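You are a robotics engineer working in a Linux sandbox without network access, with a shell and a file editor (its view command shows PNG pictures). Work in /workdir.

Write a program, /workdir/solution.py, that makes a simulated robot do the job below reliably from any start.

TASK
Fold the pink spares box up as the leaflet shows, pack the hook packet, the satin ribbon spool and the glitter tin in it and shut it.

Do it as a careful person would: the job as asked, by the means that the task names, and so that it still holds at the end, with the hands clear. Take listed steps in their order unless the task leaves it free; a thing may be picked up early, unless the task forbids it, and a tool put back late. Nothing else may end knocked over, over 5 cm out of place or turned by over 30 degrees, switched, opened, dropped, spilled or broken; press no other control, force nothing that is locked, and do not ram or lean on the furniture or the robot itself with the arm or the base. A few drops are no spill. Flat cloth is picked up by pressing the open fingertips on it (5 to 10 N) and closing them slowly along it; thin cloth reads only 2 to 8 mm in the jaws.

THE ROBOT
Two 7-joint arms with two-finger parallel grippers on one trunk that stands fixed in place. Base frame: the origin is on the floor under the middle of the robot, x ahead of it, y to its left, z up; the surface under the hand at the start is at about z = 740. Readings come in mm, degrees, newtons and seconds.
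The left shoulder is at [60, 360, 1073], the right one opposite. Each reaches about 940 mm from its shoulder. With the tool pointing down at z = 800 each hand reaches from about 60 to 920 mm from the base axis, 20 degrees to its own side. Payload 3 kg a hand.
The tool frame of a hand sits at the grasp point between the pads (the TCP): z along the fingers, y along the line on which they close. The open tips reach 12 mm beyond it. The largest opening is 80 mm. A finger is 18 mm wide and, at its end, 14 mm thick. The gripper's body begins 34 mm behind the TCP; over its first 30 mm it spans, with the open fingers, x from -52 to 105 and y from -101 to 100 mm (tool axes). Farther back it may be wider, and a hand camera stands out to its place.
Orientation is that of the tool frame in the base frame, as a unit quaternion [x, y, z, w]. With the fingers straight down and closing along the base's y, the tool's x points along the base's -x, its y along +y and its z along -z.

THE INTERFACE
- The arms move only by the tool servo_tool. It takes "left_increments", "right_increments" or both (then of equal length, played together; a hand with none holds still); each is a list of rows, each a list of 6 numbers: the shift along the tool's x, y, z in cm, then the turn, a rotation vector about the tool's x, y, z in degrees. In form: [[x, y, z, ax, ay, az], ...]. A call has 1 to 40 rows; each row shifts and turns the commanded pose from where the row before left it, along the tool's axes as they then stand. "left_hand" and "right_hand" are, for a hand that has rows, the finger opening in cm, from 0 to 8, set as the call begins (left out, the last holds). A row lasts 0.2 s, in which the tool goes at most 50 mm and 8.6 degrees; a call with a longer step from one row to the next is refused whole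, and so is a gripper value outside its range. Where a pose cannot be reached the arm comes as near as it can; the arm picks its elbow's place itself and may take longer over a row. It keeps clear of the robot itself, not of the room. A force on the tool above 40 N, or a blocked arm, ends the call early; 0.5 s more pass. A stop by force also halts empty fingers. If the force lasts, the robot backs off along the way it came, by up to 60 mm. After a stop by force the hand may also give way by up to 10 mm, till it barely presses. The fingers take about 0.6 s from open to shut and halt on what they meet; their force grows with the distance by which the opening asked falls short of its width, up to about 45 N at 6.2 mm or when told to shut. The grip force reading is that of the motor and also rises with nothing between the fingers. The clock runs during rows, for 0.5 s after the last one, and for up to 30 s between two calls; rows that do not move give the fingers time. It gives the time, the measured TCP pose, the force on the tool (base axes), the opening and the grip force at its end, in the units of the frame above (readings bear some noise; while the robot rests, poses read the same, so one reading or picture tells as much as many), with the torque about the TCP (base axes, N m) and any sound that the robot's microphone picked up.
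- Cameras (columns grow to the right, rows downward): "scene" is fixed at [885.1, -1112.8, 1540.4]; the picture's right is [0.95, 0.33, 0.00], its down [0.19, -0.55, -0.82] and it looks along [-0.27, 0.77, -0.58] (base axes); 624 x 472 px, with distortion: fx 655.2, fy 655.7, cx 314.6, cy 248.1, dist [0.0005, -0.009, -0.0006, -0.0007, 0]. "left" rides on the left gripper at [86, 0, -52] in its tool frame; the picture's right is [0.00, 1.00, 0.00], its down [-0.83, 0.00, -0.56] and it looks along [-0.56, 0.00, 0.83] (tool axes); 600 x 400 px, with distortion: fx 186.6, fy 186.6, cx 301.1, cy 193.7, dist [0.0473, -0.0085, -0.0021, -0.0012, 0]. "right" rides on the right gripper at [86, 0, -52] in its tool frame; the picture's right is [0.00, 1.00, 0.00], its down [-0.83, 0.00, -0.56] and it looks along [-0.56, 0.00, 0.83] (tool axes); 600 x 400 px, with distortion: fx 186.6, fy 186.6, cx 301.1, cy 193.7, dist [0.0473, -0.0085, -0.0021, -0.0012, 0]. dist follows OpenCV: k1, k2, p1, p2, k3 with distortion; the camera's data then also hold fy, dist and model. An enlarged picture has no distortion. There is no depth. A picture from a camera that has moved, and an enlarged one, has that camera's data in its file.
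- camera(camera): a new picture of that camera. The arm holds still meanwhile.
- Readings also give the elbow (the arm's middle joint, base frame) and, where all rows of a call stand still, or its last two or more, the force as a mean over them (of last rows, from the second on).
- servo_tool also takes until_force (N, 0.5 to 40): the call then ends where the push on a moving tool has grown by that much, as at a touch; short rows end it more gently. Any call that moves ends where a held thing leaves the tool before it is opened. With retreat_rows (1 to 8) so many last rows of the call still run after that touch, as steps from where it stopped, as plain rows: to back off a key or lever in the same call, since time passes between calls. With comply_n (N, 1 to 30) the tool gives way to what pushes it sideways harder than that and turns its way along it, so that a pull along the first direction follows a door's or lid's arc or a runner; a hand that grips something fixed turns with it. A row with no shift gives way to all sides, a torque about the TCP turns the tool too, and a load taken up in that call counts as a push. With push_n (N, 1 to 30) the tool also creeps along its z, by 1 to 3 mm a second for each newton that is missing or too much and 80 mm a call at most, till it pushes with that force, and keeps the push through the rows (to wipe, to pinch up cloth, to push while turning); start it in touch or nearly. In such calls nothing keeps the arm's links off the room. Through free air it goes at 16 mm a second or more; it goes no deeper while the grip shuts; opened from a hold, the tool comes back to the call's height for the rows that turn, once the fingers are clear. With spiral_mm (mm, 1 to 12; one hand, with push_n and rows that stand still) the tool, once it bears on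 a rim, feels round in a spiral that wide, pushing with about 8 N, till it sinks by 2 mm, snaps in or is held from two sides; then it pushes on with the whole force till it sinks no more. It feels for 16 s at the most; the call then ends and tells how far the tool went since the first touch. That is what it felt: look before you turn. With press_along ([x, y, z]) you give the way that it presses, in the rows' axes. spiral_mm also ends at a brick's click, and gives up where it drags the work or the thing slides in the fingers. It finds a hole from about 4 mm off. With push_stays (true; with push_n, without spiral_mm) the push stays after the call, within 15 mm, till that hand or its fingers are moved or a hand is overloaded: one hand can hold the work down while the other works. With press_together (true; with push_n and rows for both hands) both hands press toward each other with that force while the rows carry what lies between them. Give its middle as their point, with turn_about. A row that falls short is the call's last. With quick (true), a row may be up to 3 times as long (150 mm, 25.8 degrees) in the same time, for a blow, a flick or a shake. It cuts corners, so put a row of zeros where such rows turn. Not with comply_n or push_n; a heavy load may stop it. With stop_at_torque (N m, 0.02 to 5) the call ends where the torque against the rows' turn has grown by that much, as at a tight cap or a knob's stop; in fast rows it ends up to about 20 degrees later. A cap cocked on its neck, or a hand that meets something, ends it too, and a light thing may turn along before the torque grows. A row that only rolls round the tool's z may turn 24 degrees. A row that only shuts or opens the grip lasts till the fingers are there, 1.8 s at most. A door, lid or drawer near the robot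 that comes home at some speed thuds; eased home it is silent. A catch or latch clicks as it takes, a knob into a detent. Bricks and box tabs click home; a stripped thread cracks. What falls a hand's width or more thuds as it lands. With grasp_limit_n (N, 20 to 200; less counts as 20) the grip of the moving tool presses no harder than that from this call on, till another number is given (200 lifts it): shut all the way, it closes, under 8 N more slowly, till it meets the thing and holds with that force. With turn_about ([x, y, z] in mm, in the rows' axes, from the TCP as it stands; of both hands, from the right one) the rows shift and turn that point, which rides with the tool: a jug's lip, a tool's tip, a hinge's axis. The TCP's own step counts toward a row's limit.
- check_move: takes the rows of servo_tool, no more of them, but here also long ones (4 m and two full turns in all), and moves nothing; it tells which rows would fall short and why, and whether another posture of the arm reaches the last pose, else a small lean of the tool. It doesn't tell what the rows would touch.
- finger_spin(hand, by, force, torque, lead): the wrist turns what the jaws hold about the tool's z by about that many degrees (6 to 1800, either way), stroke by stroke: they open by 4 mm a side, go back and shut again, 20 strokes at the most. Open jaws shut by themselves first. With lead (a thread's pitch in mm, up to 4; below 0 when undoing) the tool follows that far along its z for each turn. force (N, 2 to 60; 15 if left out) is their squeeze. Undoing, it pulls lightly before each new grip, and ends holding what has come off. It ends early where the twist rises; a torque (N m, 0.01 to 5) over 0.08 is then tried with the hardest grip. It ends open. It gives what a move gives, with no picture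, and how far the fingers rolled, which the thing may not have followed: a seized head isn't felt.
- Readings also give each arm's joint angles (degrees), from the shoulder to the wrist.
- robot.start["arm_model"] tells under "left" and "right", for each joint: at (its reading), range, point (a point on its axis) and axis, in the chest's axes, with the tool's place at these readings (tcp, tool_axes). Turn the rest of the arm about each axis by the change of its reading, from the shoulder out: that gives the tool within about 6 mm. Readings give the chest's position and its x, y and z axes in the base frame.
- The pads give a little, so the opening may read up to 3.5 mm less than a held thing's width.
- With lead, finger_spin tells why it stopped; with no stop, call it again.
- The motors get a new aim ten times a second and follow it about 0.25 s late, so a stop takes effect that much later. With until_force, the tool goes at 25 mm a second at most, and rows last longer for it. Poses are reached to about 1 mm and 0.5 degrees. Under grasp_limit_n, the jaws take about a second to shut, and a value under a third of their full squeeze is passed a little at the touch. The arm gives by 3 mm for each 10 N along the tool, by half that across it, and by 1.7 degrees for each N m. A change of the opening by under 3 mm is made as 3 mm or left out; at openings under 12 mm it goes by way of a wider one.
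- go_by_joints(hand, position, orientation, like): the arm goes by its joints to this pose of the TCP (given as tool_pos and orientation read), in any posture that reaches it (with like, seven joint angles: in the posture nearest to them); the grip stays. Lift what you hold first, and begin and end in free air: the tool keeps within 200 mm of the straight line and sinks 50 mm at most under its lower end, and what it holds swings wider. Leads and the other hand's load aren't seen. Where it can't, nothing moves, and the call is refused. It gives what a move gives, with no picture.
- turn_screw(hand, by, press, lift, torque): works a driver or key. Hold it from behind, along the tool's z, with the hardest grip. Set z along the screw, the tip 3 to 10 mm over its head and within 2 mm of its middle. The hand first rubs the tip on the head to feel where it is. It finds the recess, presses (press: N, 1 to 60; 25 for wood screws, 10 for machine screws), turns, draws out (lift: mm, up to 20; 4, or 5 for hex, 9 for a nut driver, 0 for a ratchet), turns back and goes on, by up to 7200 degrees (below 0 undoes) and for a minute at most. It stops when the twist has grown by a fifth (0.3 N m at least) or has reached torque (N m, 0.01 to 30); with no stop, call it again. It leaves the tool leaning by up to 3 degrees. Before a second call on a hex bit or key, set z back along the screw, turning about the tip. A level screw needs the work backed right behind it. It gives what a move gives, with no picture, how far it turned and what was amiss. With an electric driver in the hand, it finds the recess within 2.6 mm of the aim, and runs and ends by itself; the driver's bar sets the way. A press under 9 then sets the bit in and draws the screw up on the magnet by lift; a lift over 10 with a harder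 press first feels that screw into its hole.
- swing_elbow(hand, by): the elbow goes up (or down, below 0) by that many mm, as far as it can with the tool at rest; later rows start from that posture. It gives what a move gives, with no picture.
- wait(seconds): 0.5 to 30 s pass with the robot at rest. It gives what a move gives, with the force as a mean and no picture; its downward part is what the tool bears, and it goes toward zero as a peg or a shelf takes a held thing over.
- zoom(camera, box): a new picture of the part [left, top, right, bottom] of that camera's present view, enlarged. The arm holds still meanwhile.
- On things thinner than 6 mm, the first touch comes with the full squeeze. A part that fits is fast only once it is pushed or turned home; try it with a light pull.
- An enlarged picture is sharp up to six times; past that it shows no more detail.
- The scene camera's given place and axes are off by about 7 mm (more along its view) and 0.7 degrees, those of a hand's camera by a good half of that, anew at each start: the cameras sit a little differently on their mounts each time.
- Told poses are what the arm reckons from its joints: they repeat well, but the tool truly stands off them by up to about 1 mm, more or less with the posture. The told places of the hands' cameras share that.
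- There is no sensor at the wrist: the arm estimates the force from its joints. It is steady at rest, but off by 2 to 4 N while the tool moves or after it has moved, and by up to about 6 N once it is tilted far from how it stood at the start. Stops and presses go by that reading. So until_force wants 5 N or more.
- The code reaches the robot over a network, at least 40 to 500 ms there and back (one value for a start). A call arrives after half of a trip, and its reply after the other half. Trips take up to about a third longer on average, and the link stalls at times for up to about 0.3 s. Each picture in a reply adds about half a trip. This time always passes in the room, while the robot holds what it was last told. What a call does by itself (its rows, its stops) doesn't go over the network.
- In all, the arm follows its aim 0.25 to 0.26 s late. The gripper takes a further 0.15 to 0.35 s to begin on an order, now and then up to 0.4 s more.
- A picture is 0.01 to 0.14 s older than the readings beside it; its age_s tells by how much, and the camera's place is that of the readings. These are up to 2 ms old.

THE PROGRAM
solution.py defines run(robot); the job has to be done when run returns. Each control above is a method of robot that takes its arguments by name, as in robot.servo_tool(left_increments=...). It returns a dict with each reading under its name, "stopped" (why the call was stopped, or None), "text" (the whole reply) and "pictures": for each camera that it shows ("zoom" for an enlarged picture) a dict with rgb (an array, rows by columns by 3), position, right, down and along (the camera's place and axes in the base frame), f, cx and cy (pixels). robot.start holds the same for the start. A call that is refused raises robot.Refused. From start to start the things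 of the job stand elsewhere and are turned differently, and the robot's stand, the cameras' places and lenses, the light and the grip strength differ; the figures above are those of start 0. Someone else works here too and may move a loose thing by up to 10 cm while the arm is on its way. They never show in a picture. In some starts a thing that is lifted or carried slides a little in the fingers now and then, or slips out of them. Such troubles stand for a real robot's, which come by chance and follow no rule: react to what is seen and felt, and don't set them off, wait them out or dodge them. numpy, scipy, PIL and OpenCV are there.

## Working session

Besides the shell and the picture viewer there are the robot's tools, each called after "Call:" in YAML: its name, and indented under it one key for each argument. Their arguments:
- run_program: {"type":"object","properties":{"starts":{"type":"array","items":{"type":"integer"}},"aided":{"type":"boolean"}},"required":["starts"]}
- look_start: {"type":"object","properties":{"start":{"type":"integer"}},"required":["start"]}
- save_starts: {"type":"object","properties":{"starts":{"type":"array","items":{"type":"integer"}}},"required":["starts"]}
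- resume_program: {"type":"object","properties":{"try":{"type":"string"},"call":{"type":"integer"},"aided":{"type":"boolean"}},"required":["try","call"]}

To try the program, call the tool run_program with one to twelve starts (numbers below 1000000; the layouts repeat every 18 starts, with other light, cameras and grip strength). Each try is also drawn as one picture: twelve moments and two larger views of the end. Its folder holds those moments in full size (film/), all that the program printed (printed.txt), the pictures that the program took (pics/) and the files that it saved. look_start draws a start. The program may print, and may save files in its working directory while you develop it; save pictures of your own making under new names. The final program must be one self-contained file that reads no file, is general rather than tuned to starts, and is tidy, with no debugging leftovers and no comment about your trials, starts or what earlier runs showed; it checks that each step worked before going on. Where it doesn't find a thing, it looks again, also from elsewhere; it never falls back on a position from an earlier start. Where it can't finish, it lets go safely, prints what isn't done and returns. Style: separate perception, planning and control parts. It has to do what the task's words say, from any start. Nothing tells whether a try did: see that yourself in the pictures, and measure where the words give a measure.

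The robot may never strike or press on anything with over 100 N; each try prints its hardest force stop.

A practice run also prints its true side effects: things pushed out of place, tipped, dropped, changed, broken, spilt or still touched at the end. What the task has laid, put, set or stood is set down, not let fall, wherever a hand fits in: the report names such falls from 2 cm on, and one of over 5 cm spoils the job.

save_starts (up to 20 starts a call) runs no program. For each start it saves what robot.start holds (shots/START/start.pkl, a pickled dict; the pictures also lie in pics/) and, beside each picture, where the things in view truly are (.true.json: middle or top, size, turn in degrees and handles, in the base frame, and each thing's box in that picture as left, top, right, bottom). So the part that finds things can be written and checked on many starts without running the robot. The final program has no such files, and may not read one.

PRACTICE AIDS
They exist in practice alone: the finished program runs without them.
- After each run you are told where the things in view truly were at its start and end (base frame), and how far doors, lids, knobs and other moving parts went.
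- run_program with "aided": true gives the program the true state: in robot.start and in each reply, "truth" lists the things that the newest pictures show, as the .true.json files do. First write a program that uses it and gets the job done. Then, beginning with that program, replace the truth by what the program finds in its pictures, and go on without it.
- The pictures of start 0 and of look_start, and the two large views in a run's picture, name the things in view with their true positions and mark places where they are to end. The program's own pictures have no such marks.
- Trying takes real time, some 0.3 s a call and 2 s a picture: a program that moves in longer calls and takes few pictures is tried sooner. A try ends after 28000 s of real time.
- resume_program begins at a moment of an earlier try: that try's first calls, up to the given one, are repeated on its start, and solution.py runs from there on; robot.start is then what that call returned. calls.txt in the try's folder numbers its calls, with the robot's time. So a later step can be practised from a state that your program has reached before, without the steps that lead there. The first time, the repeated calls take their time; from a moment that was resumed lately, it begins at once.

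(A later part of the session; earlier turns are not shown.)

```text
truly, parts that move: pink spares box left back ear turns from 90 (shut) to 0 (open) degrees: 0 at the start, -55.7 to 146 on the way, 89.4 at the end; pink spares box left lid wing turns from 90 (shut) to 0 (open) degrees: 0 at the start, 0 to 156.1 on the way, 89.9 at the end; pink spares box left side turns from 90 (shut) to 0 (open) degrees: -0 at the start, -0 to 155.9 on the way, 89.2 at the end; pink spares box right lid wing turns from 90 (shut) to 0 (open) degrees: 0 at the start, 0 to 155.2 on the way, 89.4 at the end; pink spares box back wall turns from 90 (shut) to 0 (open) degrees: -0 at the start, -3.8 to 87.7 on the way, 87.7 at the end; pink spares box lid turns from 90 (shut) to 0 (open) degrees: 0 at the start, -0.3 to 91.9 on the way, 91.9 at the end; pink spares box right back ear turns from 90 (shut) to 0 (open) degrees: 0 at the start, -56.9 to 146.3 on the way, 85.4 at the end; pink spares box left front ear turns from 90 (shut) to 0 (open) degrees: -0 at the start, -56.7 to 146.6 on the way, 89.6 at the end

start 81: the program ran to its end; ended at 1163 s after 625 calls; force stops 0; side effects: none; picture: runs/072_start81/film.png
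truly, at the start (base frame, mm): pink spares box middle [591.0, -153.0, 741.0], turned 17.0 degrees; hook packet middle [757.0, -5.0, 749.0], turned -58.0 degrees; pink spares box inside top [590.0, -151.0, 743.0], turned 17.0 degrees; satin ribbon spool middle [854.0, -124.0, 749.0], turned 97.0 degrees; glitter tin middle [707.0, 52.0, 749.0], turned 39.0 degrees; pink spares box wall top middle [627.0, -268.0, 741.0], turned to -0.0 degrees (shut 90.0, open 0.0); pink spares box left front ear middle [511.0, -274.0, 741.0], turned to -0.0 degrees (shut 90.0, open 0.0); pink spares box front wall middle [618.0, -241.0, 741.0], turned to -0.0 degrees (shut 90.0, open 0.0); pink spares box inner wall middle [635.0, -295.0, 741.0], turned to -0.0 degrees (shut 90.0, open 0.0); pink spares box left side middle [484.0, -186.0, 741.0], turned to -0.0 degrees (shut 90.0, open 0.0); pink spares box right front ear middle [725.0, -208.0, 741.0], turned to -0.0 degrees (shut 90.0, open 0.0); box leaflet middle [865.0, 101.0, 873.0], turned -45.0 degrees; pink spares box right side middle [698.0, -119.0, 741.0], turned to -0.0 degrees (shut 90.0, open 0.0); pink spares box left back ear middle [457.0, -98.0, 741.0], turned to 0.0 degrees (shut 90.0, open 0.0); pink spares box back wall middle [563.0, -64.0, 741.0], turned to -0.0 degrees (shut 90.0, open 0.0); pink spares box right lid wing middle [633.0, 51.0, 741.0], turned to 0.0 degrees (shut 90.0, open 0.0)
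truly, at the end (base frame, mm): pink spares box middle [590.0, -163.0, 741.0], turned 15.0 degrees; pink spares box inside top [590.0, -162.0, 743.0], turned 15.0 degrees; pink spares box left lid wing middle [510.0, -181.0, 775.0], turned to 90.0 degrees (shut 90.0, open 0.0); pink spares box left front ear middle [551.0, -239.0, 767.0], turned to 89.6 degrees (shut 90.0, open 0.0); pink spares box wall top middle [606.0, -225.0, 793.0], turned to 87.5 degrees (shut 90.0, open 0.0); pink spares box left side middle [506.0, -186.0, 767.0], turned to 89.1 degrees (shut 90.0, open 0.0); pink spares box lid middle [588.0, -156.0, 794.0], turned to 91.3 degrees (shut 90.0, open 0.0); pink spares box lid flap middle [604.0, -217.0, 774.0], turned to 88.2 degrees (shut 90.0, open 0.0); pink spares box front wall middle [607.0, -228.0, 767.0], turned to 89.4 degrees (shut 90.0, open 0.0); pink spares box inner wall middle [605.0, -221.0, 768.0], turned to 91.6 degrees (shut 90.0, open 0.0); pink spares box left back ear middle [517.0, -117.0, 767.0], turned to 89.4 degrees (shut 90.0, open 0.0); pink spares box back wall middle [573.0, -98.0, 767.0], turned to 87.4 degrees (shut 90.0, open 0.0); pink spares box right side middle [674.0, -141.0, 767.0], turned to 89.1 degrees (shut 90.0, open 0.0)
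truly, parts that move: pink spares box wall top turns from 90 (shut) to 0 (open) degrees: -0 at the start, -0 to 92.1 on the way, 87.5 at the end; pink spares box left front ear turns from 90 (shut) to 0 (open) degrees: -0 at the start, -57.3 to 145.4 on the way, 89.6 at the end; pink spares box front wall turns from 90 (shut) to 0 (open) degrees: -0 at the start, -0.2 to 90.6 on the way, 89.4 at the end; pink spares box inner wall turns from 90 (shut) to 0 (open) degrees: -0 at the start, -0 to 137.2 on the way, 91.6 at the end; pink spares box left side turns from 90 (shut) to 0 (open) degrees: -0 at the start, -0.1 to 156.3 on the way, 89.1 at the end; pink spares box right front ear turns from 90 (shut) to 0 (open) degrees: -0 at the start, -64.2 to 146.5 on the way, 89.6 at the end; pink spares box right side turns from 90 (shut) to 0 (open) degrees: -0 at the start, -0 to 156.6 on the way, 89.1 at the end; pink spares box left back ear turns from 90 (shut) to 0 (open) degrees: 0 at the start, -57.6 to 146.4 on the way, 89.4 at the end

start 84: the program ran to its end; ended at 1394 s after 778 calls; force stops 1, the hardest at 40 N; side effects: none; picture: runs/072_start84/film.png
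truly, at the start (base frame, mm): pink spares box middle [577.0, -263.0, 741.0], turned 79.0 degrees; hook packet middle [820.0, -224.0, 749.0], turned 51.0 degrees; pink spares box inside top [575.0, -263.0, 743.0], turned 79.0 degrees; satin ribbon spool middle [582.0, -18.0, 749.0], turned -137.0 degrees; glitter tin middle [704.0, -90.0, 749.0], turned -34.0 degrees; box leaflet middle [805.0, 17.0, 873.0], turned -46.0 degrees; pink spares box left lid wing middle [378.0, -326.0, 741.0], turned to 0.0 degrees (shut 90.0, open 0.0); pink spares box left back ear middle [464.0, -354.0, 741.0], turned to 0.0 degrees (shut 90.0, open 0.0); pink spares box lid middle [401.0, -227.0, 741.0], turned to -0.0 degrees (shut 90.0, open 0.0); pink spares box back wall middle [486.0, -245.0, 741.0], turned to -0.0 degrees (shut 90.0, open 0.0); pink spares box left side middle [554.0, -373.0, 741.0], turned to -0.0 degrees (shut 90.0, open 0.0); pink spares box lid flap middle [320.0, -211.0, 741.0], turned to 0.0 degrees (shut 90.0, open 0.0); pink spares box right side middle [599.0, -153.0, 741.0], turned to -0.0 degrees (shut 90.0, open 0.0); pink spares box right front ear middle [690.0, -172.0, 741.0], turned to -0.0 degrees (shut 90.0, open 0.0); pink spares box right lid wing middle [418.0, -128.0, 741.0], turned to 0.0 degrees (shut 90.0, open 0.0); pink spares box right back ear middle [509.0, -135.0, 741.0], turned to 0.0 degrees (shut 90.0, open 0.0)
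truly, at the end (base frame, mm): pink spares box middle [591.0, -174.0, 741.0], turned 79.0 degrees; hook packet middle [600.0, -133.0, 752.0], turned 79.0 degrees; pink spares box inside top [590.0, -174.0, 743.0], turned 79.0 degrees; satin ribbon spool middle [558.0, -191.0, 752.0], turned -43.0 degrees; glitter tin middle [670.0, -46.0, 749.0], turned 117.0 degrees; pink spares box left lid wing middle [433.0, -227.0, 828.0], turned to 90.5 degrees (shut 90.0, open 0.0); pink spares box lid flap middle [395.0, -136.0, 871.0], turned to 56.7 degrees (shut 90.0, open 0.0); pink spares box lid middle [440.0, -144.0, 812.0], turned to 0.7 degrees (shut 90.0, open 0.0); pink spares box left back ear middle [516.0, -219.0, 767.0], turned to 85.0 degrees (shut 90.0, open 0.0); pink spares box left side middle [575.0, -259.0, 767.0], turned to 89.2 degrees (shut 90.0, open 0.0); pink spares box right lid wing middle [465.0, -66.0, 828.0], turned to 91.2 degrees (shut 90.0, open 0.0); pink spares box back wall middle [506.0, -158.0, 757.0], turned to 38.1 degrees (shut 90.0, open 0.0); pink spares box wall top middle [654.0, -187.0, 793.0], turned to 87.4 degrees (shut 90.0, open 0.0); pink spares box right back ear middle [538.0, -104.0, 767.0], turned to 85.0 degrees (shut 90.0, open 0.0); pink spares box inner wall middle [650.0, -186.0, 768.0], turned to 91.7 degrees (shut 90.0, open 0.0); pink spares box front wall middle [657.0, -187.0, 767.0], turned to 89.4 degrees (shut 90.0, open 0.0)
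truly, parts that move: pink spares box left lid wing turns from 90 (shut) to 0 (open) degrees: 0 at the start, 0 to 155.1 on the way, 90.5 at the end; pink spares box left back ear turns from 90 (shut) to 0 (open) degrees: 0 at the start, -63.3 to 142.5 on the way, 85 at the end; pink spares box lid turns from 90 (shut) to 0 (open) degrees: -0 at the start, -0.1 to 9 on the way, 0.7 at the end; pink spares box back wall turns from 90 (shut) to 0 (open) degrees: -0 at the start, -3.8 to 53.6 on the way, 38.1 at the end; pink spares box left side turns from 90 (shut) to 0 (open) degrees: -0 at the start, -0 to 156.3 on the way, 89.2 at the end; pink spares box lid flap turns from 90 (shut) to 0 (open) degrees: 0 at the start, -0.1 to 100.2 on the way, 56.7 at the end; pink spares box right side turns from 90 (shut) to 0 (open) degrees: -0 at the start, -0 to 156.4 on the way, 89.2 at the end; pink spares box right front ear turns from 90 (shut) to 0 (open) degrees: -0 at the start, -57.3 to 146.5 on the way, 89.6 at the end
unfinished could not get the glitter tin into the box

start 85: the program ran to its end; ended at 1304 s after 591 calls; force stops 2, the hardest at 40 N; side effects: none; picture: runs/072_start85/film.png
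truly, at the start (base frame, mm): pink spares box middle [622.0, -192.0, 741.0], turned 51.0 degrees; hook packet middle [785.0, -81.0, 749.0], turned -70.0 degrees; pink spares box inside top [621.0, -191.0, 743.0], turned 51.0 degrees; satin ribbon spool middle [731.0, 1.0, 749.0], turned -166.0 degrees; glitter tin middle [866.0, -118.0, 749.0], turned 18.0 degrees; box leaflet middle [865.0, 101.0, 873.0], turned -45.0 degrees; pink spares box right lid wing middle [546.0, 2.0, 741.0], turned to 0.0 degrees (shut 90.0, open 0.0); pink spares box right back ear middle [622.0, -47.0, 741.0], turned to 0.0 degrees (shut 90.0, open 0.0); pink spares box left front ear middle [622.0, -337.0, 741.0], turned to -0.0 degrees (shut 90.0, open 0.0); pink spares box left side middle [551.0, -279.0, 741.0], turned to -0.0 degrees (shut 90.0, open 0.0); pink spares box right side middle [693.0, -106.0, 741.0], turned to -0.0 degrees (shut 90.0, open 0.0); pink spares box lid middle [484.0, -78.0, 741.0], turned to -0.0 degrees (shut 90.0, open 0.0); pink spares box lid flap middle [420.0, -26.0, 741.0], turned to 0.0 degrees (shut 90.0, open 0.0); pink spares box left back ear middle [480.0, -220.0, 741.0], turned to 0.0 degrees (shut 90.0, open 0.0); pink spares box back wall middle [551.0, -133.0, 741.0], turned to -0.0 degrees (shut 90.0, open 0.0); pink spares box front wall middle [693.0, -251.0, 741.0], turned to -0.0 degrees (shut 90.0, open 0.0)
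truly, at the end (base frame, mm): pink spares box middle [633.0, -132.0, 741.0], turned 69.0 degrees; pink spares box left lid wing middle [599.0, -207.0, 774.0], turned to 89.5 degrees (shut 90.0, open 0.0); pink spares box left side middle [601.0, -213.0, 767.0], turned to 89.2 degrees (shut 90.0, open 0.0); pink spares box lid middle [626.0, -129.0, 793.0], turned to 92.4 degrees (shut 90.0, open 0.0); pink spares box back wall middle [570.0, -107.0, 767.0], turned to 87.5 degrees (shut 90.0, open 0.0); pink spares box wall top middle [692.0, -155.0, 793.0], turned to 86.9 degrees (shut 90.0, open 0.0); pink spares box lid flap middle [684.0, -152.0, 772.0], turned to 87.3 degrees (shut 90.0, open 0.0); pink spares box inner wall middle [688.0, -154.0, 768.0], turned to 92.3 degrees (shut 90.0, open 0.0); pink spares box right back ear middle [595.0, -55.0, 767.0], turned to 89.5 degrees (shut 90.0, open 0.0); pink spares box front wall middle [695.0, -156.0, 767.0], turned to 89.4 degrees (shut 90.0, open 0.0)
truly, parts that move: pink spares box right lid wing turns from 90 (shut) to 0 (open) degrees: 0 at the start, 0 to 154.5 on the way, 89.4 at the end; pink spares box right back ear turns from 90 (shut) to 0 (open) degrees: 0 at the start, -56.2 to 141.9 on the way, 89.5 at the end; pink spares box left front ear turns from 90 (shut) to 0 (open) degrees: -0 at the start, -56.5 to 147.5 on the way, 89.6 at the end; pink spares box left side turns from 90 (shut) to 0 (open) degrees: -0 at the start, -0 to 155.8 on the way, 89.2 at the end; pink spares box right side turns from 90 (shut) to 0 (open) degrees: -0 at the start, -0 to 155.9 on the way, 89.2 at the end; pink spares box lid turns from 90 (shut) to 0 (open) degrees: -0 at the start, -0.2 to 92.4 on the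 way, 92.4 at the end; pink spares box lid flap turns from 90 (shut) to 0 (open) degrees: 0 at the start, 0 to 100.6 on the way, 87.3 at the end; pink spares box left back ear turns from 90 (shut) to 0 (open) degrees: 0 at the start, -55.8 to 146.3 on the way, 89.4 at the end

start 89: the program ran to its end; ended at 1086 s after 583 calls; force stops 0; side effects: none; picture: runs/072_start89/film.png
truly, at the start (base frame, mm): pink spares box middle [614.0, -117.0, 741.0], turned 25.0 degrees; hook packet middle [867.0, -83.0, 749.0], turned -98.0 degrees; pink spares box inside top [614.0, -116.0, 743.0], turned 25.0 degrees; satin ribbon spool middle [664.0, 166.0, 749.0], turned -25.0 degrees; glitter tin middle [777.0, 10.0, 749.0], turned -103.0 degrees; pink spares box left side middle [513.0, -165.0, 741.0], turned to -0.0 degrees (shut 90.0, open 0.0); pink spares box left front ear middle [552.0, -249.0, 741.0], turned to -0.0 degrees (shut 90.0, open 0.0); pink spares box left back ear middle [474.0, -82.0, 741.0], turned to 0.0 degrees (shut 90.0, open 0.0); pink spares box right lid wing middle [628.0, 91.0, 741.0], turned to 0.0 degrees (shut 90.0, open 0.0); box leaflet middle [865.0, 172.0, 873.0], turned -45.0 degrees; pink spares box lid flap middle [503.0, 119.0, 741.0], turned to 0.0 degrees (shut 90.0, open 0.0); pink spares box front wall middle [654.0, -201.0, 741.0], turned to -0.0 degrees (shut 90.0, open 0.0); pink spares box back wall middle [575.0, -34.0, 741.0], turned to -0.0 degrees (shut 90.0, open 0.0); pink spares box wall top middle [666.0, -227.0, 741.0], turned to -0.0 degrees (shut 90.0, open 0.0); pink spares box lid middle [538.0, 45.0, 741.0], turned to -0.0 degrees (shut 90.0, open 0.0); pink spares box left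 lid wing middle [445.0, 5.0, 741.0], turned to 0.0 degrees (shut 90.0, open 0.0)
truly, at the end (base frame, mm): pink spares box middle [604.0, -116.0, 741.0], turned 24.0 degrees; hook packet middle [581.0, -95.0, 752.0], turned 24.0 degrees; pink spares box inside top [603.0, -115.0, 743.0], turned 24.0 degrees; satin ribbon spool middle [597.0, -138.0, 752.0], turned -5.0 degrees; glitter tin middle [746.0, -11.0, 761.0], turned -42.0 degrees; pink spares box lid flap middle [526.0, 63.0, 874.0], turned to 61.2 degrees (shut 90.0, open 0.0); pink spares box left front ear middle [576.0, -197.0, 767.0], turned to 89.6 degrees (shut 90.0, open 0.0); pink spares box left side middle [524.0, -151.0, 767.0], turned to 89.1 degrees (shut 90.0, open 0.0); pink spares box wall top middle [629.0, -174.0, 793.0], turned to 87.0 degrees (shut 90.0, open 0.0); pink spares box left lid wing middle [472.0, -17.0, 830.0], turned to 90.6 degrees (shut 90.0, open 0.0); pink spares box front wall middle [631.0, -177.0, 767.0], turned to 89.4 degrees (shut 90.0, open 0.0); pink spares box inner wall middle [628.0, -171.0, 768.0], turned to 92.2 degrees (shut 90.0, open 0.0); pink spares box left back ear middle [524.0, -79.0, 767.0], turned to 85.0 degrees (shut 90.0, open 0.0); pink spares box lid middle [543.0, 25.0, 813.0], turned to 2.8 degrees (shut 90.0, open 0.0); pink spares box right lid wing middle [622.0, 48.0, 830.0], turned to 90.5 degrees (shut 90.0, open 0.0); pink spares box right front ear middle [682.0, -151.0, 767.0], turned to 89.6 degrees (shut 90.0, open 0.0)
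truly, parts that move: pink spares box left side turns from 90 (shut) to 0 (open) degrees: -0 at the start, -0 to 156.2 on the way, 89.1 at the end; pink spares box left front ear turns from 90 (shut) to 0 (open) degrees: -0 at the start, -55.9 to 146.2 on the way, 89.6 at the end; pink spares box left back ear turns from 90 (shut) to 0 (open) degrees: 0 at the start, -58.5 to 145.9 on the way, 85 at the end; pink spares box right lid wing turns from 90 (shut) to 0 (open) degrees: 0 at the start, 0 to 155 on the way, 90.5 at the end; pink spares box lid flap turns from 90 (shut) to 0 (open) degrees: 0 at the start, 0 to 107.3 on the way, 61.2 at the end; pink spares box front wall turns from 90 (shut) to 0 (open) degrees: -0 at the start, -0.1 to 90.5 on the way, 89.4 at the end; pink spares box back wall turns from 90 (shut) to 0 (open) degrees: -0 at the start, -3.5 to 51.7 on the way, 38.1 at the end; pink spares box wall top turns from 90 (shut) to 0 (open) degrees: -0 at the start, -0.1 to 91.1 on the way, 87 at the end
unfinished the glitter tin cannot be reached, or has no room in the box
```

```bash
cd /workdir && wc -l src/*.py && grep -v "see\|  ok" runs/072_start68/log.txt | cut -c1-220 | head -150
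```

```text
   383 src/a_geom.py
   254 src/b_see.py
   137 src/b_world.py
   760 src/c_plan.py
   215 src/d_ctrl.py
   344 src/e_job.py
  2093 total
#14 11s room 8 off 2.0 [459 -177 214] h[0 -1] s[0 0] g[-2 -1] 3
#46 93s room 16 off 1.3 [462 -176 214] h[3 -1] s[3 0] g[1 -1] 3
#46 93s PRISE UP THE SIDE+
#69 158s PRISE UP THE SIDE-
#96 213s FOLD THE SIDE- OVER
#107 238s FOLD THE SIDE+ OVER
#116 259s   NO WAY left [50 6] [11 -30 2 146 1 64 -94] [88 38 -25 96 17 50 91] [24 35 2 118 -6 51 -3]
#118 263s MOVE [0 40] 0 2s
#131 290s FOLD THE SIDE+ OVER
#149 326s TURN THE FRONT EAR+ IN
#177 392s TURN THE FRONT EAR- IN
#189 424s FOLD THE INNER WALL OVER
#211 468s ! l left hand out of reach, approa:row 1 (row 1: the arm would meet the other arm; short by 4.0 mm and 2.0 degrees)
#212 469s ! l left hand out of reach, approa:row 1 (row 1: the arm would meet the other arm; short by 8.0 mm and 0.0 degrees)
#212 469s   FAILED l cost 5 hold [52 104] [10 -0 0]
#218 478s ! r stopped in row 2 (right hand): F at 40 N 
#232 509s   REVIEW off 1.4 sup 0.92 inner 52/nan top -17/0 front 0/0
#232 509s FOLD THE INNER WALL OVER
#246 544s ! l stopped in row 21 (left hand): F at 40 N 
#249 550s ! l stopped in row 6 (left hand): F at 40 N 
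#252 554s   FAILED l cost 0 hold [0 104] [10 -0 0]
#271 592s   REVIEW off 1.2 sup 0.91 inner 46/29 top -18/1 front 13/12
#271 592s FOLD THE INNER WALL OVER
#283 628s ! l stopped in row 22 (left hand): F at 40 N 
#307 682s   REVIEW off 1.5 sup 0.92 inner 44/29 top -16/1 front 15/14
#307 682s FOLD THE INNER WALL OVER
#320 718s ! l stopped in row 21 (left hand): F at 40 N 
#323 724s ! l stopped in row 6 (left hand): F at 44 N 
#326 728s   FAILED l cost 0 hold [-59 104] [10 -0 -2]
#345 769s   REVIEW off 1.4 sup 0.92 inner 45/29 top -15/0 front 16/15
#345 769s FOLD THE INNER WALL OVER
#356 804s ! l stopped in row 22 (left hand): F at 41 N 
#379 856s   REVIEW off 1.4 sup 0.91 inner 43/29 top -14/1 front 18/17
#379 856s FOLD THE INNER WALL OVER
#390 892s ! l stopped in row 22 (left hand): F at 41 N 
#393 897s ! l stopped in row 5 (left hand): F at 40 N 
#396 902s   FAILED l cost 0 hold [0 104] [-10 0 0]
#415 943s   REVIEW off 1.4 sup 0.92 inner 43/29 top -15/1 front 16/15
#415 943s FOLD THE INNER WALL OVER
#429 981s ! l stopped in row 22 (left hand): F at 40 N 
#453 1033s   REVIEW off 1.7 sup 0.90 inner 45/29 top -15/1 front 18/17
#453 1033s FOLD THE INNER WALL OVER
#465 1071s ! l stopped in row 22 (left hand): F at 45 N 
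#468 1076s ! l stopped in row 5 (left hand): F at 44 N 
#471 1080s   FAILED l cost 6 hold [52 104] [10 -0 0]
#488 1119s   REVIEW off 1.5 sup 0.92 inner 44/29 top -17/1 front 17/15
#488 1119s UNFINISHED could not fold the inner wall over
#491 1132s end real 1949
```

```bash
cd /workdir && cat src/e_job.py
```

```text
# ======================================================================== control: looking

WORKSPACE = vec(660, 0, TABLE_Z)
GOOD_FIT, GOOD_MATCH = 0.5, 0.45


class Eyes:
    """Takes pictures with the hands' cameras and keeps what they tell of the box and the room."""

    def __init__(self, robot, hands, planner):
        self.robot, self.hands, self.planner = robot, hands, planner
        self.box, self.sure = None, False

    def view(self, hand):
        reply = self.hands.note(self.robot.camera(camera=hand))
        return View(reply['pictures'][hand], self.hands.mounts[hand], self.planner.bulk(self.hands.reading))

    def stereo(self, hand):
        """Four views from places close to where the hand is."""
        p, R = self.hands.aim[hand]
        inward, views = self.planner.arms[hand].inward * Y, [self.view(hand)]
        for shift in (-45 * X, 45 * (inward - X), 45 * inward + 25 * Z):
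            self.hands.servo(hand, [(p + shift, R)])
            views.append(self.view(hand))
        return views

    def view_from_above(self, hands, target, angle, height, lean=0):
        """A view of a point of the box's frame in a list, which is empty if none of the hands can get there."""
        choice = self.planner.alone(self.box, view_ways(target, angle + vec(0, 25, -25, 60, -60), height, lean), hands)
        return [self.view(choice.hand)] if choice.cost < FORBIDDEN and self.hands.bring(choice, self.box) else []

    def survey(self):
        """Finds the blank, the room and the things, and sets the cameras right by the blank's outline."""
        sets = [self.stereo(hand) for hand in HANDS]
        views = sets[0] + sets[1]
        box = search_box(views[::2], Box(*WORKSPACE[:2], 0), 420, np.arange(0, 360, 5.0))
        self.box, _, support = fit_box(views, box, (12, 8, 4, 3), 25, calibrate=True)
        if support < GOOD_FIT:
            return False
        self.map_room(room_points(sets), views)
        for hand, (angle, height, lean) in itertools.product(HANDS, ((180, 170, 0), (270, 160, 20), (0, 190, 0), (90, 190, 15))):
            views += self.view_from_above([hand], 20 * Y, angle, height, lean)
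        self.box = fit_box(views, self.box, (6, 3, 2.5), 25, calibrate=True).box
        points = room_points(sets)
        for more in itertools.chain([[]], self.lookouts()):
            views += more
            self.map_room(points, views)
            if len(self.planner.room.things) == len(SHAPES):
                break
        return True

    def lookouts(self):
        """Views from above one place of the table after another."""
        for place, hand in itertools.product(((620, 0), (620, -250), (620, 250), (450, -100)), HANDS):
            yield self.view_from_above([hand], self.box.from_world(vec(*place, TABLE_Z)), 180 - self.box.yaw, 260)

    def map_room(self, points, views):
        self.planner.room = furnish(points, self.box, {})
        found = {name: find_thing(views, name, partial(on_table_clues, name), WORKSPACE, 420, 3.0, self.open_table) for name in SHAPES}
        self.planner.room = furnish(points, self.box, {name: thing for name, (thing, match) in found.items() if match > GOOD_MATCH - 0.15})

    def open_table(self, spots):
        """Where on the table anything could lie."""
        room = self.planner.room
        return np.all([room.on_table(spots) > -60] + [block.distance(spots) > 10 for block in room.fixtures if isinstance(block, Block)], 0)

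    def free_table(self, spots):
        """Where a thing to pack could have got to, outside the box."""
        apart = (np.abs(self.box.from_world(spots)[..., :2]) > (95, 75)).any(-1)
        return self.open_table(spots) & apart & (self.planner.room.fixtures[-1].distance(spots + 9 * Z) > 10)

    def track(self, hands, span={}):
        """Looks at the box: where it stands now, and how the creases of a stroke have come out. Gives the views."""
        views = [self.view(hand) for hand in hands]
        self.believe(follow_box(views, self.box, span))
        for name, thing in self.planner.room.things.items():
            clues, top = partial(on_table_clues, name), thing.outline() + THING_HEIGHT * Z
            near = [view for view in views if np.linalg.norm(view.camera()[0] - thing.foot) < 420]
            in_sight = any(sample(clues(view)[1], view.project(top[None])).min() > 0.9 for view in near)
            if in_sight and find_thing(near, name, clues, thing.foot, 6, 3.0, self.open_table)[1] < 0.2:
                self.spot(near, name, thing.foot, 120, GOOD_MATCH + 0.15)
        return views

    def believe(self, fit):
        self.sure = fit.support > GOOD_FIT and fit.box.apart(self.box) < 20
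        self.box = fit.box.changed(LOCKED if fit.box.locked() else {})

    def review(self, creases=()):
        """Looks at the box from above with both hands, for when it is not as it was believed to be."""
        views = [view for hand, angle in zip(HANDS, (0, 180)) for view in self.view_from_above([hand], 20 * Y, angle, 210, 15)]
        if views:
            self.believe(study_box(views, self.box, creases))

    def spot(self, views, name, middle, half, least=GOOD_MATCH):
        """Looks for a thing around a point of the table and enters it in the room."""
        clues = partial(on_table_clues, name)
        thing, match = find_thing(views, name, clues, middle, half, 3.0, self.free_table)
        if match > least:
            self.planner.room.things[name] = find_thing(views, name, clues, thing.foot, 6, 1.0, self.free_table)[0]
        return match > least

    def search(self, name):
        return any(views and self.spot(views, name, WORKSPACE, 420) for views in self.lookouts())

    def in_box(self, views, packed, name):
        """The things that lie in the box, in its frame: those packed before, which may have been nudged, and another if it is seen."""
        def inside(spots):
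            return (np.abs(self.box.from_world(spots)[..., :2] - (0, 1.5)) < (70, 45)).all(-1)

        def found(name, clues, middle, half):
            thing, match = find_thing(views, name, clues, self.box.to_world(middle), half, 2.0, inside)
            return {name: Thing(name, self.box.from_world(thing.foot), thing.yaw - self.box.yaw)} if match > GOOD_MATCH else {}

        things = dict(packed)
        for known in set(packed) - {TIN}:
            things.update(found(known, partial(on_table_clues, known), packed[known].foot, 30))
        return {**things, **found(name, partial(in_box_clues, self.box, things.values()), CARD * Z, 90)}


# ======================================================================== control: the job

TRIES = 5


class Job:
    """Folds, packs and shuts the box. Each step is checked by looking, and made again if it has not come out."""

    def __init__(self, robot):
        self.planner = Planner(robot.start)
        self.hands = Hands(robot, self.planner)
        self.eyes = Eyes(robot, self.hands, self.planner)
        self.packed, self.layout = {}, 0
        self.to_do = ['fold the box', *[f'pack the {name}' for name in SHAPES], 'shut the box']

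    @property
    def box(self):
        return self.eyes.box

    def run(self):
        if not any(self.eyes.survey() for _ in range(2)):
            raise Unfinished('the flat box is nowhere to be seen')
        for strokes in folding_steps():
            self.do(strokes)
        self.to_do.pop(0)
        for name in SHAPES:
            self.pack(name)
            self.to_do.pop(0)
        self.do(SHUT)
        self.to_do.pop(0)

    def withdraw(self):
        self.hands.let_go(self.box)
        if self.planner.room is not None:
            for hand in HANDS + HANDS[:1]:
                self.hands.park(hand, self.box)

    def do(self, strokes):
        """Makes a row of strokes, each time the first one that the box still needs."""
        self.planner.failures.clear()
        for attempt in range(len(strokes) + TRIES + 1):
            rest = list(itertools.dropwhile(lambda stroke: stroke.done(self.box), strokes))
            if not rest:
                return
            if attempt < len(strokes) + TRIES:
                if attempt == 0 or self.planner.failures:
                    self.make_room(lambda box, limit: self.planner.strain(box, rest, limit))
                self.make(rest[0])
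        raise Unfinished(f'could not {rest[0].what}')

    def make_room(self, strain):
        """Slides the box to a better place if the arms would be too cramped or stretched where it stands."""
        for _ in range(TRIES):
            move = self.planner.better_place(self.box, strain)
            if move is None:
                return
            shift, turn, choice = move
            self.hands.let_go(self.box)
            if self.approach(choice):
                self.follow(choice, self.box.changed(shift=shift, turn=turn))
                self.look([choice.hand])
                return

    def approach(self, choice):
        """Brings a hand to the start of its stroke and looks. Tells whether the box is still where the stroke was planned."""
        planned = self.box
        if not self.hands.bring(choice, self.box):
            self.planner.failures.append(choice)
            return False
        return self.look([choice.hand]) and self.box.apart(planned) < 9

    def look(self, hands):
        """Checks on the box. Tells whether the hands could stay where they were for that."""
        self.eyes.track(hands)
        if self.eyes.sure:
            return True
        self.hands.let_go(self.box)
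        self.eyes.review()
        return False

    def follow(self, choice, outcome):
        """Makes a stroke, and expects the box to come out in a certain way."""
        if self.hands.follow(choice.hand, self.box, choice.legs):
            self.eyes.box = outcome
            return True
        self.hands.back_off(choice.hand, 30 if any('grasp_limit_n' in leg.options for leg in choice.legs) else None)
        self.planner.failures.append(choice)
        return False

    def take_hold(self, stroke):
        """Has one hand hold the box down for a stroke."""
        for _ in range(TRIES):
            hold, present = self.planner.pair(self.box, stroke.ways(self.box.angles), stroke.holds, self.hands.holding).hold, self.hands.holding
            if hold is None:
                return False
            if present is not None and hold.legs is present.legs and hold.hand == present.hand:
                return True
            self.hands.let_go(self.box)
            if self.approach(hold):
                if self.hands.hold(self.box, hold):
                    return True
                self.planner.failures.append(hold)
                self.hands.holding = None
                self.hands.back_off(hold.hand)
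                self.eyes.review()
                break
        return False

    def make(self, stroke):
        if not self.take_hold(stroke):
            self.hands.let_go(self.box)
            self.planner.failures.append(None)
            return
        holder = self.hands.holding.hand
        work = self.planner.beside(self.box, stroke.ways(self.box.angles), other(holder), self.hands.joints(holder))
        if work.cost < FORBIDDEN and self.approach(work) and self.hands.can_follow(work, self.box):
            span = {name: (self.box.angles.get(name, 0), angle) for name, angle in stroke.leaves.items()}
            self.follow(work, self.box.changed(stroke.leaves))
            self.eyes.track(HANDS, span)
            if not (self.eyes.sure and stroke.done(self.box)):
                self.planner.failures.append(self.hands.holding)
                self.hands.let_go(self.box)
                self.eyes.review(list(span))
        if not stroke.done(self.box):
            self.planner.failures += [work, self.hands.holding]
            self.hands.let_go(self.box)

    def pack(self, name):
        self.hands.let_go(self.box)
        self.planner.failures.clear()
        for _ in range(2 * TRIES):
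            if name in self.planner.room.things or self.eyes.search(name):
                transfer = self.pick(name)
                if transfer is None or not self.put(name, transfer):
                    continue
                self.packed = self.eyes.in_box(self.eyes.track([transfer.pick.hand]), self.packed, name)
                if name in self.packed:
                    return
            views = [view for angle in (270, 90) for view in self.eyes.view_from_above(HANDS, np.zeros(3), angle, 170)]
            self.packed = self.eyes.in_box(views, self.packed, name)
            if name in self.packed:
                return
            self.eyes.spot(views, name, WORKSPACE, 420)
        raise Unfinished(f'could not get the {name} into the box')

    def fetch(self, name):
        """Draws a thing to where it is easier to take. Tells whether there was a way to try that."""
        thing = self.planner.room.things[name]
        move = self.planner.better_spot(self.box, thing, self.packed, self.layout)
        if move is None:
            return False
        shift, drag = move
        if self.reach(name, drag) and self.follow(drag, self.box):
            del self.planner.room.things[name]
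            self.eyes.spot([self.eyes.view(drag.hand)], name, thing.foot + shift, 130)
        return True

    def reach(self, name, choice):
        """Brings a hand over a thing and looks. Tells whether the thing is still where the stroke was planned."""
        things = self.planner.room.things
        if not self.hands.bring(choice, self.box):
            self.planner.failures.append(choice)
            return False
        expected = things.pop(name)
        return self.eyes.spot([self.eyes.view(choice.hand)], name, expected.foot, 130) and things[name].near(expected)

    def pick(self, name):
        """Takes a thing up. Gives the transfer that this begins, or None if it has to be tried again."""
        things = self.planner.room.things
        self.make_room(lambda box, limit: self.planner.placing_strain(box, self.packed, [self.layout] if self.packed else [0, 1]))
        cost, grip, pick, slots = self.planner.transfer(self.box, things[name], self.packed, self.layout)
        if cost > 2 * COMFORTABLE and self.fetch(name):
            return None
        if cost >= FORBIDDEN:
            raise Unfinished(f'the {name} cannot be reached, or has no room in the box')
        if not self.reach(name, pick):
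            return None
        pick = self.planner.alone(self.box, like(pick, pick_ways(self.box, things[name], grip)), (pick.hand,), but=name)
        if pick.cost >= FORBIDDEN or not self.follow(pick, self.box):
            return None
        if abs(self.hands.width(pick.hand) - SHAPES[name][grip.across]) > 6:
            self.put_back(pick, self.box)
            return None
        if name == PACKET:
            self.layout = grip.across
        return Transfer(cost, grip, pick, slots)

    def put_back(self, pick, box):
        """Lets go of whatever a hand has taken up, on the spot where it took it."""
        self.planner.failures.append(pick)
        self.hands.travel(pick.hand, pick.postures[-1], self.box, pace=35)
        self.hands.servo(pick.hand, [box.place(raised(pick.legs[2].keys[0], h)) for h in (25, 2)], until_force=10)
        self.hands.back_off(pick.hand, pick.legs[0].opening)

    def put(self, name, transfer):
        """Carries a thing to the box and sets it down. Tells whether it has left its old place for good."""
        _, grip, pick, slots = transfer
        hand, at_first, thing = pick.hand, self.box, self.planner.room.things.pop(name)
        for _ in range(TRIES):
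            planned = self.box
            place = self.planner.alone(self.box, place_ways(self.box.angles, grip, slots), (hand,), states=[self.box.angles])
            arrived = place.cost < FORBIDDEN and self.hands.bring(place, self.box, pace=35)
            self.eyes.track([hand])
            if self.hands.width(hand) < SHAPES[name][grip.across] - 8:
                self.hands.back_off(hand, WIDE)
                return True
            if arrived and self.box.apart(planned) < 9:
                if not self.hands.follow(hand, self.box, [place.legs[0]._replace(opening=None)] + place.legs[1:]):
                    self.hands.back_off(hand, place.legs[2].opening)
                return True
            self.planner.failures += [] if arrived else [place]
        self.put_back(pick, at_first)
        self.planner.room.things[name] = thing
        return False


def run(robot):
    job = Job(robot)
    try:
        job.run()
    except (Unfinished, robot.Refused) as trouble:
        print(f'Stopped: {trouble}. Not done: {", ".join(job.to_do)}.')
    job.withdraw()
```

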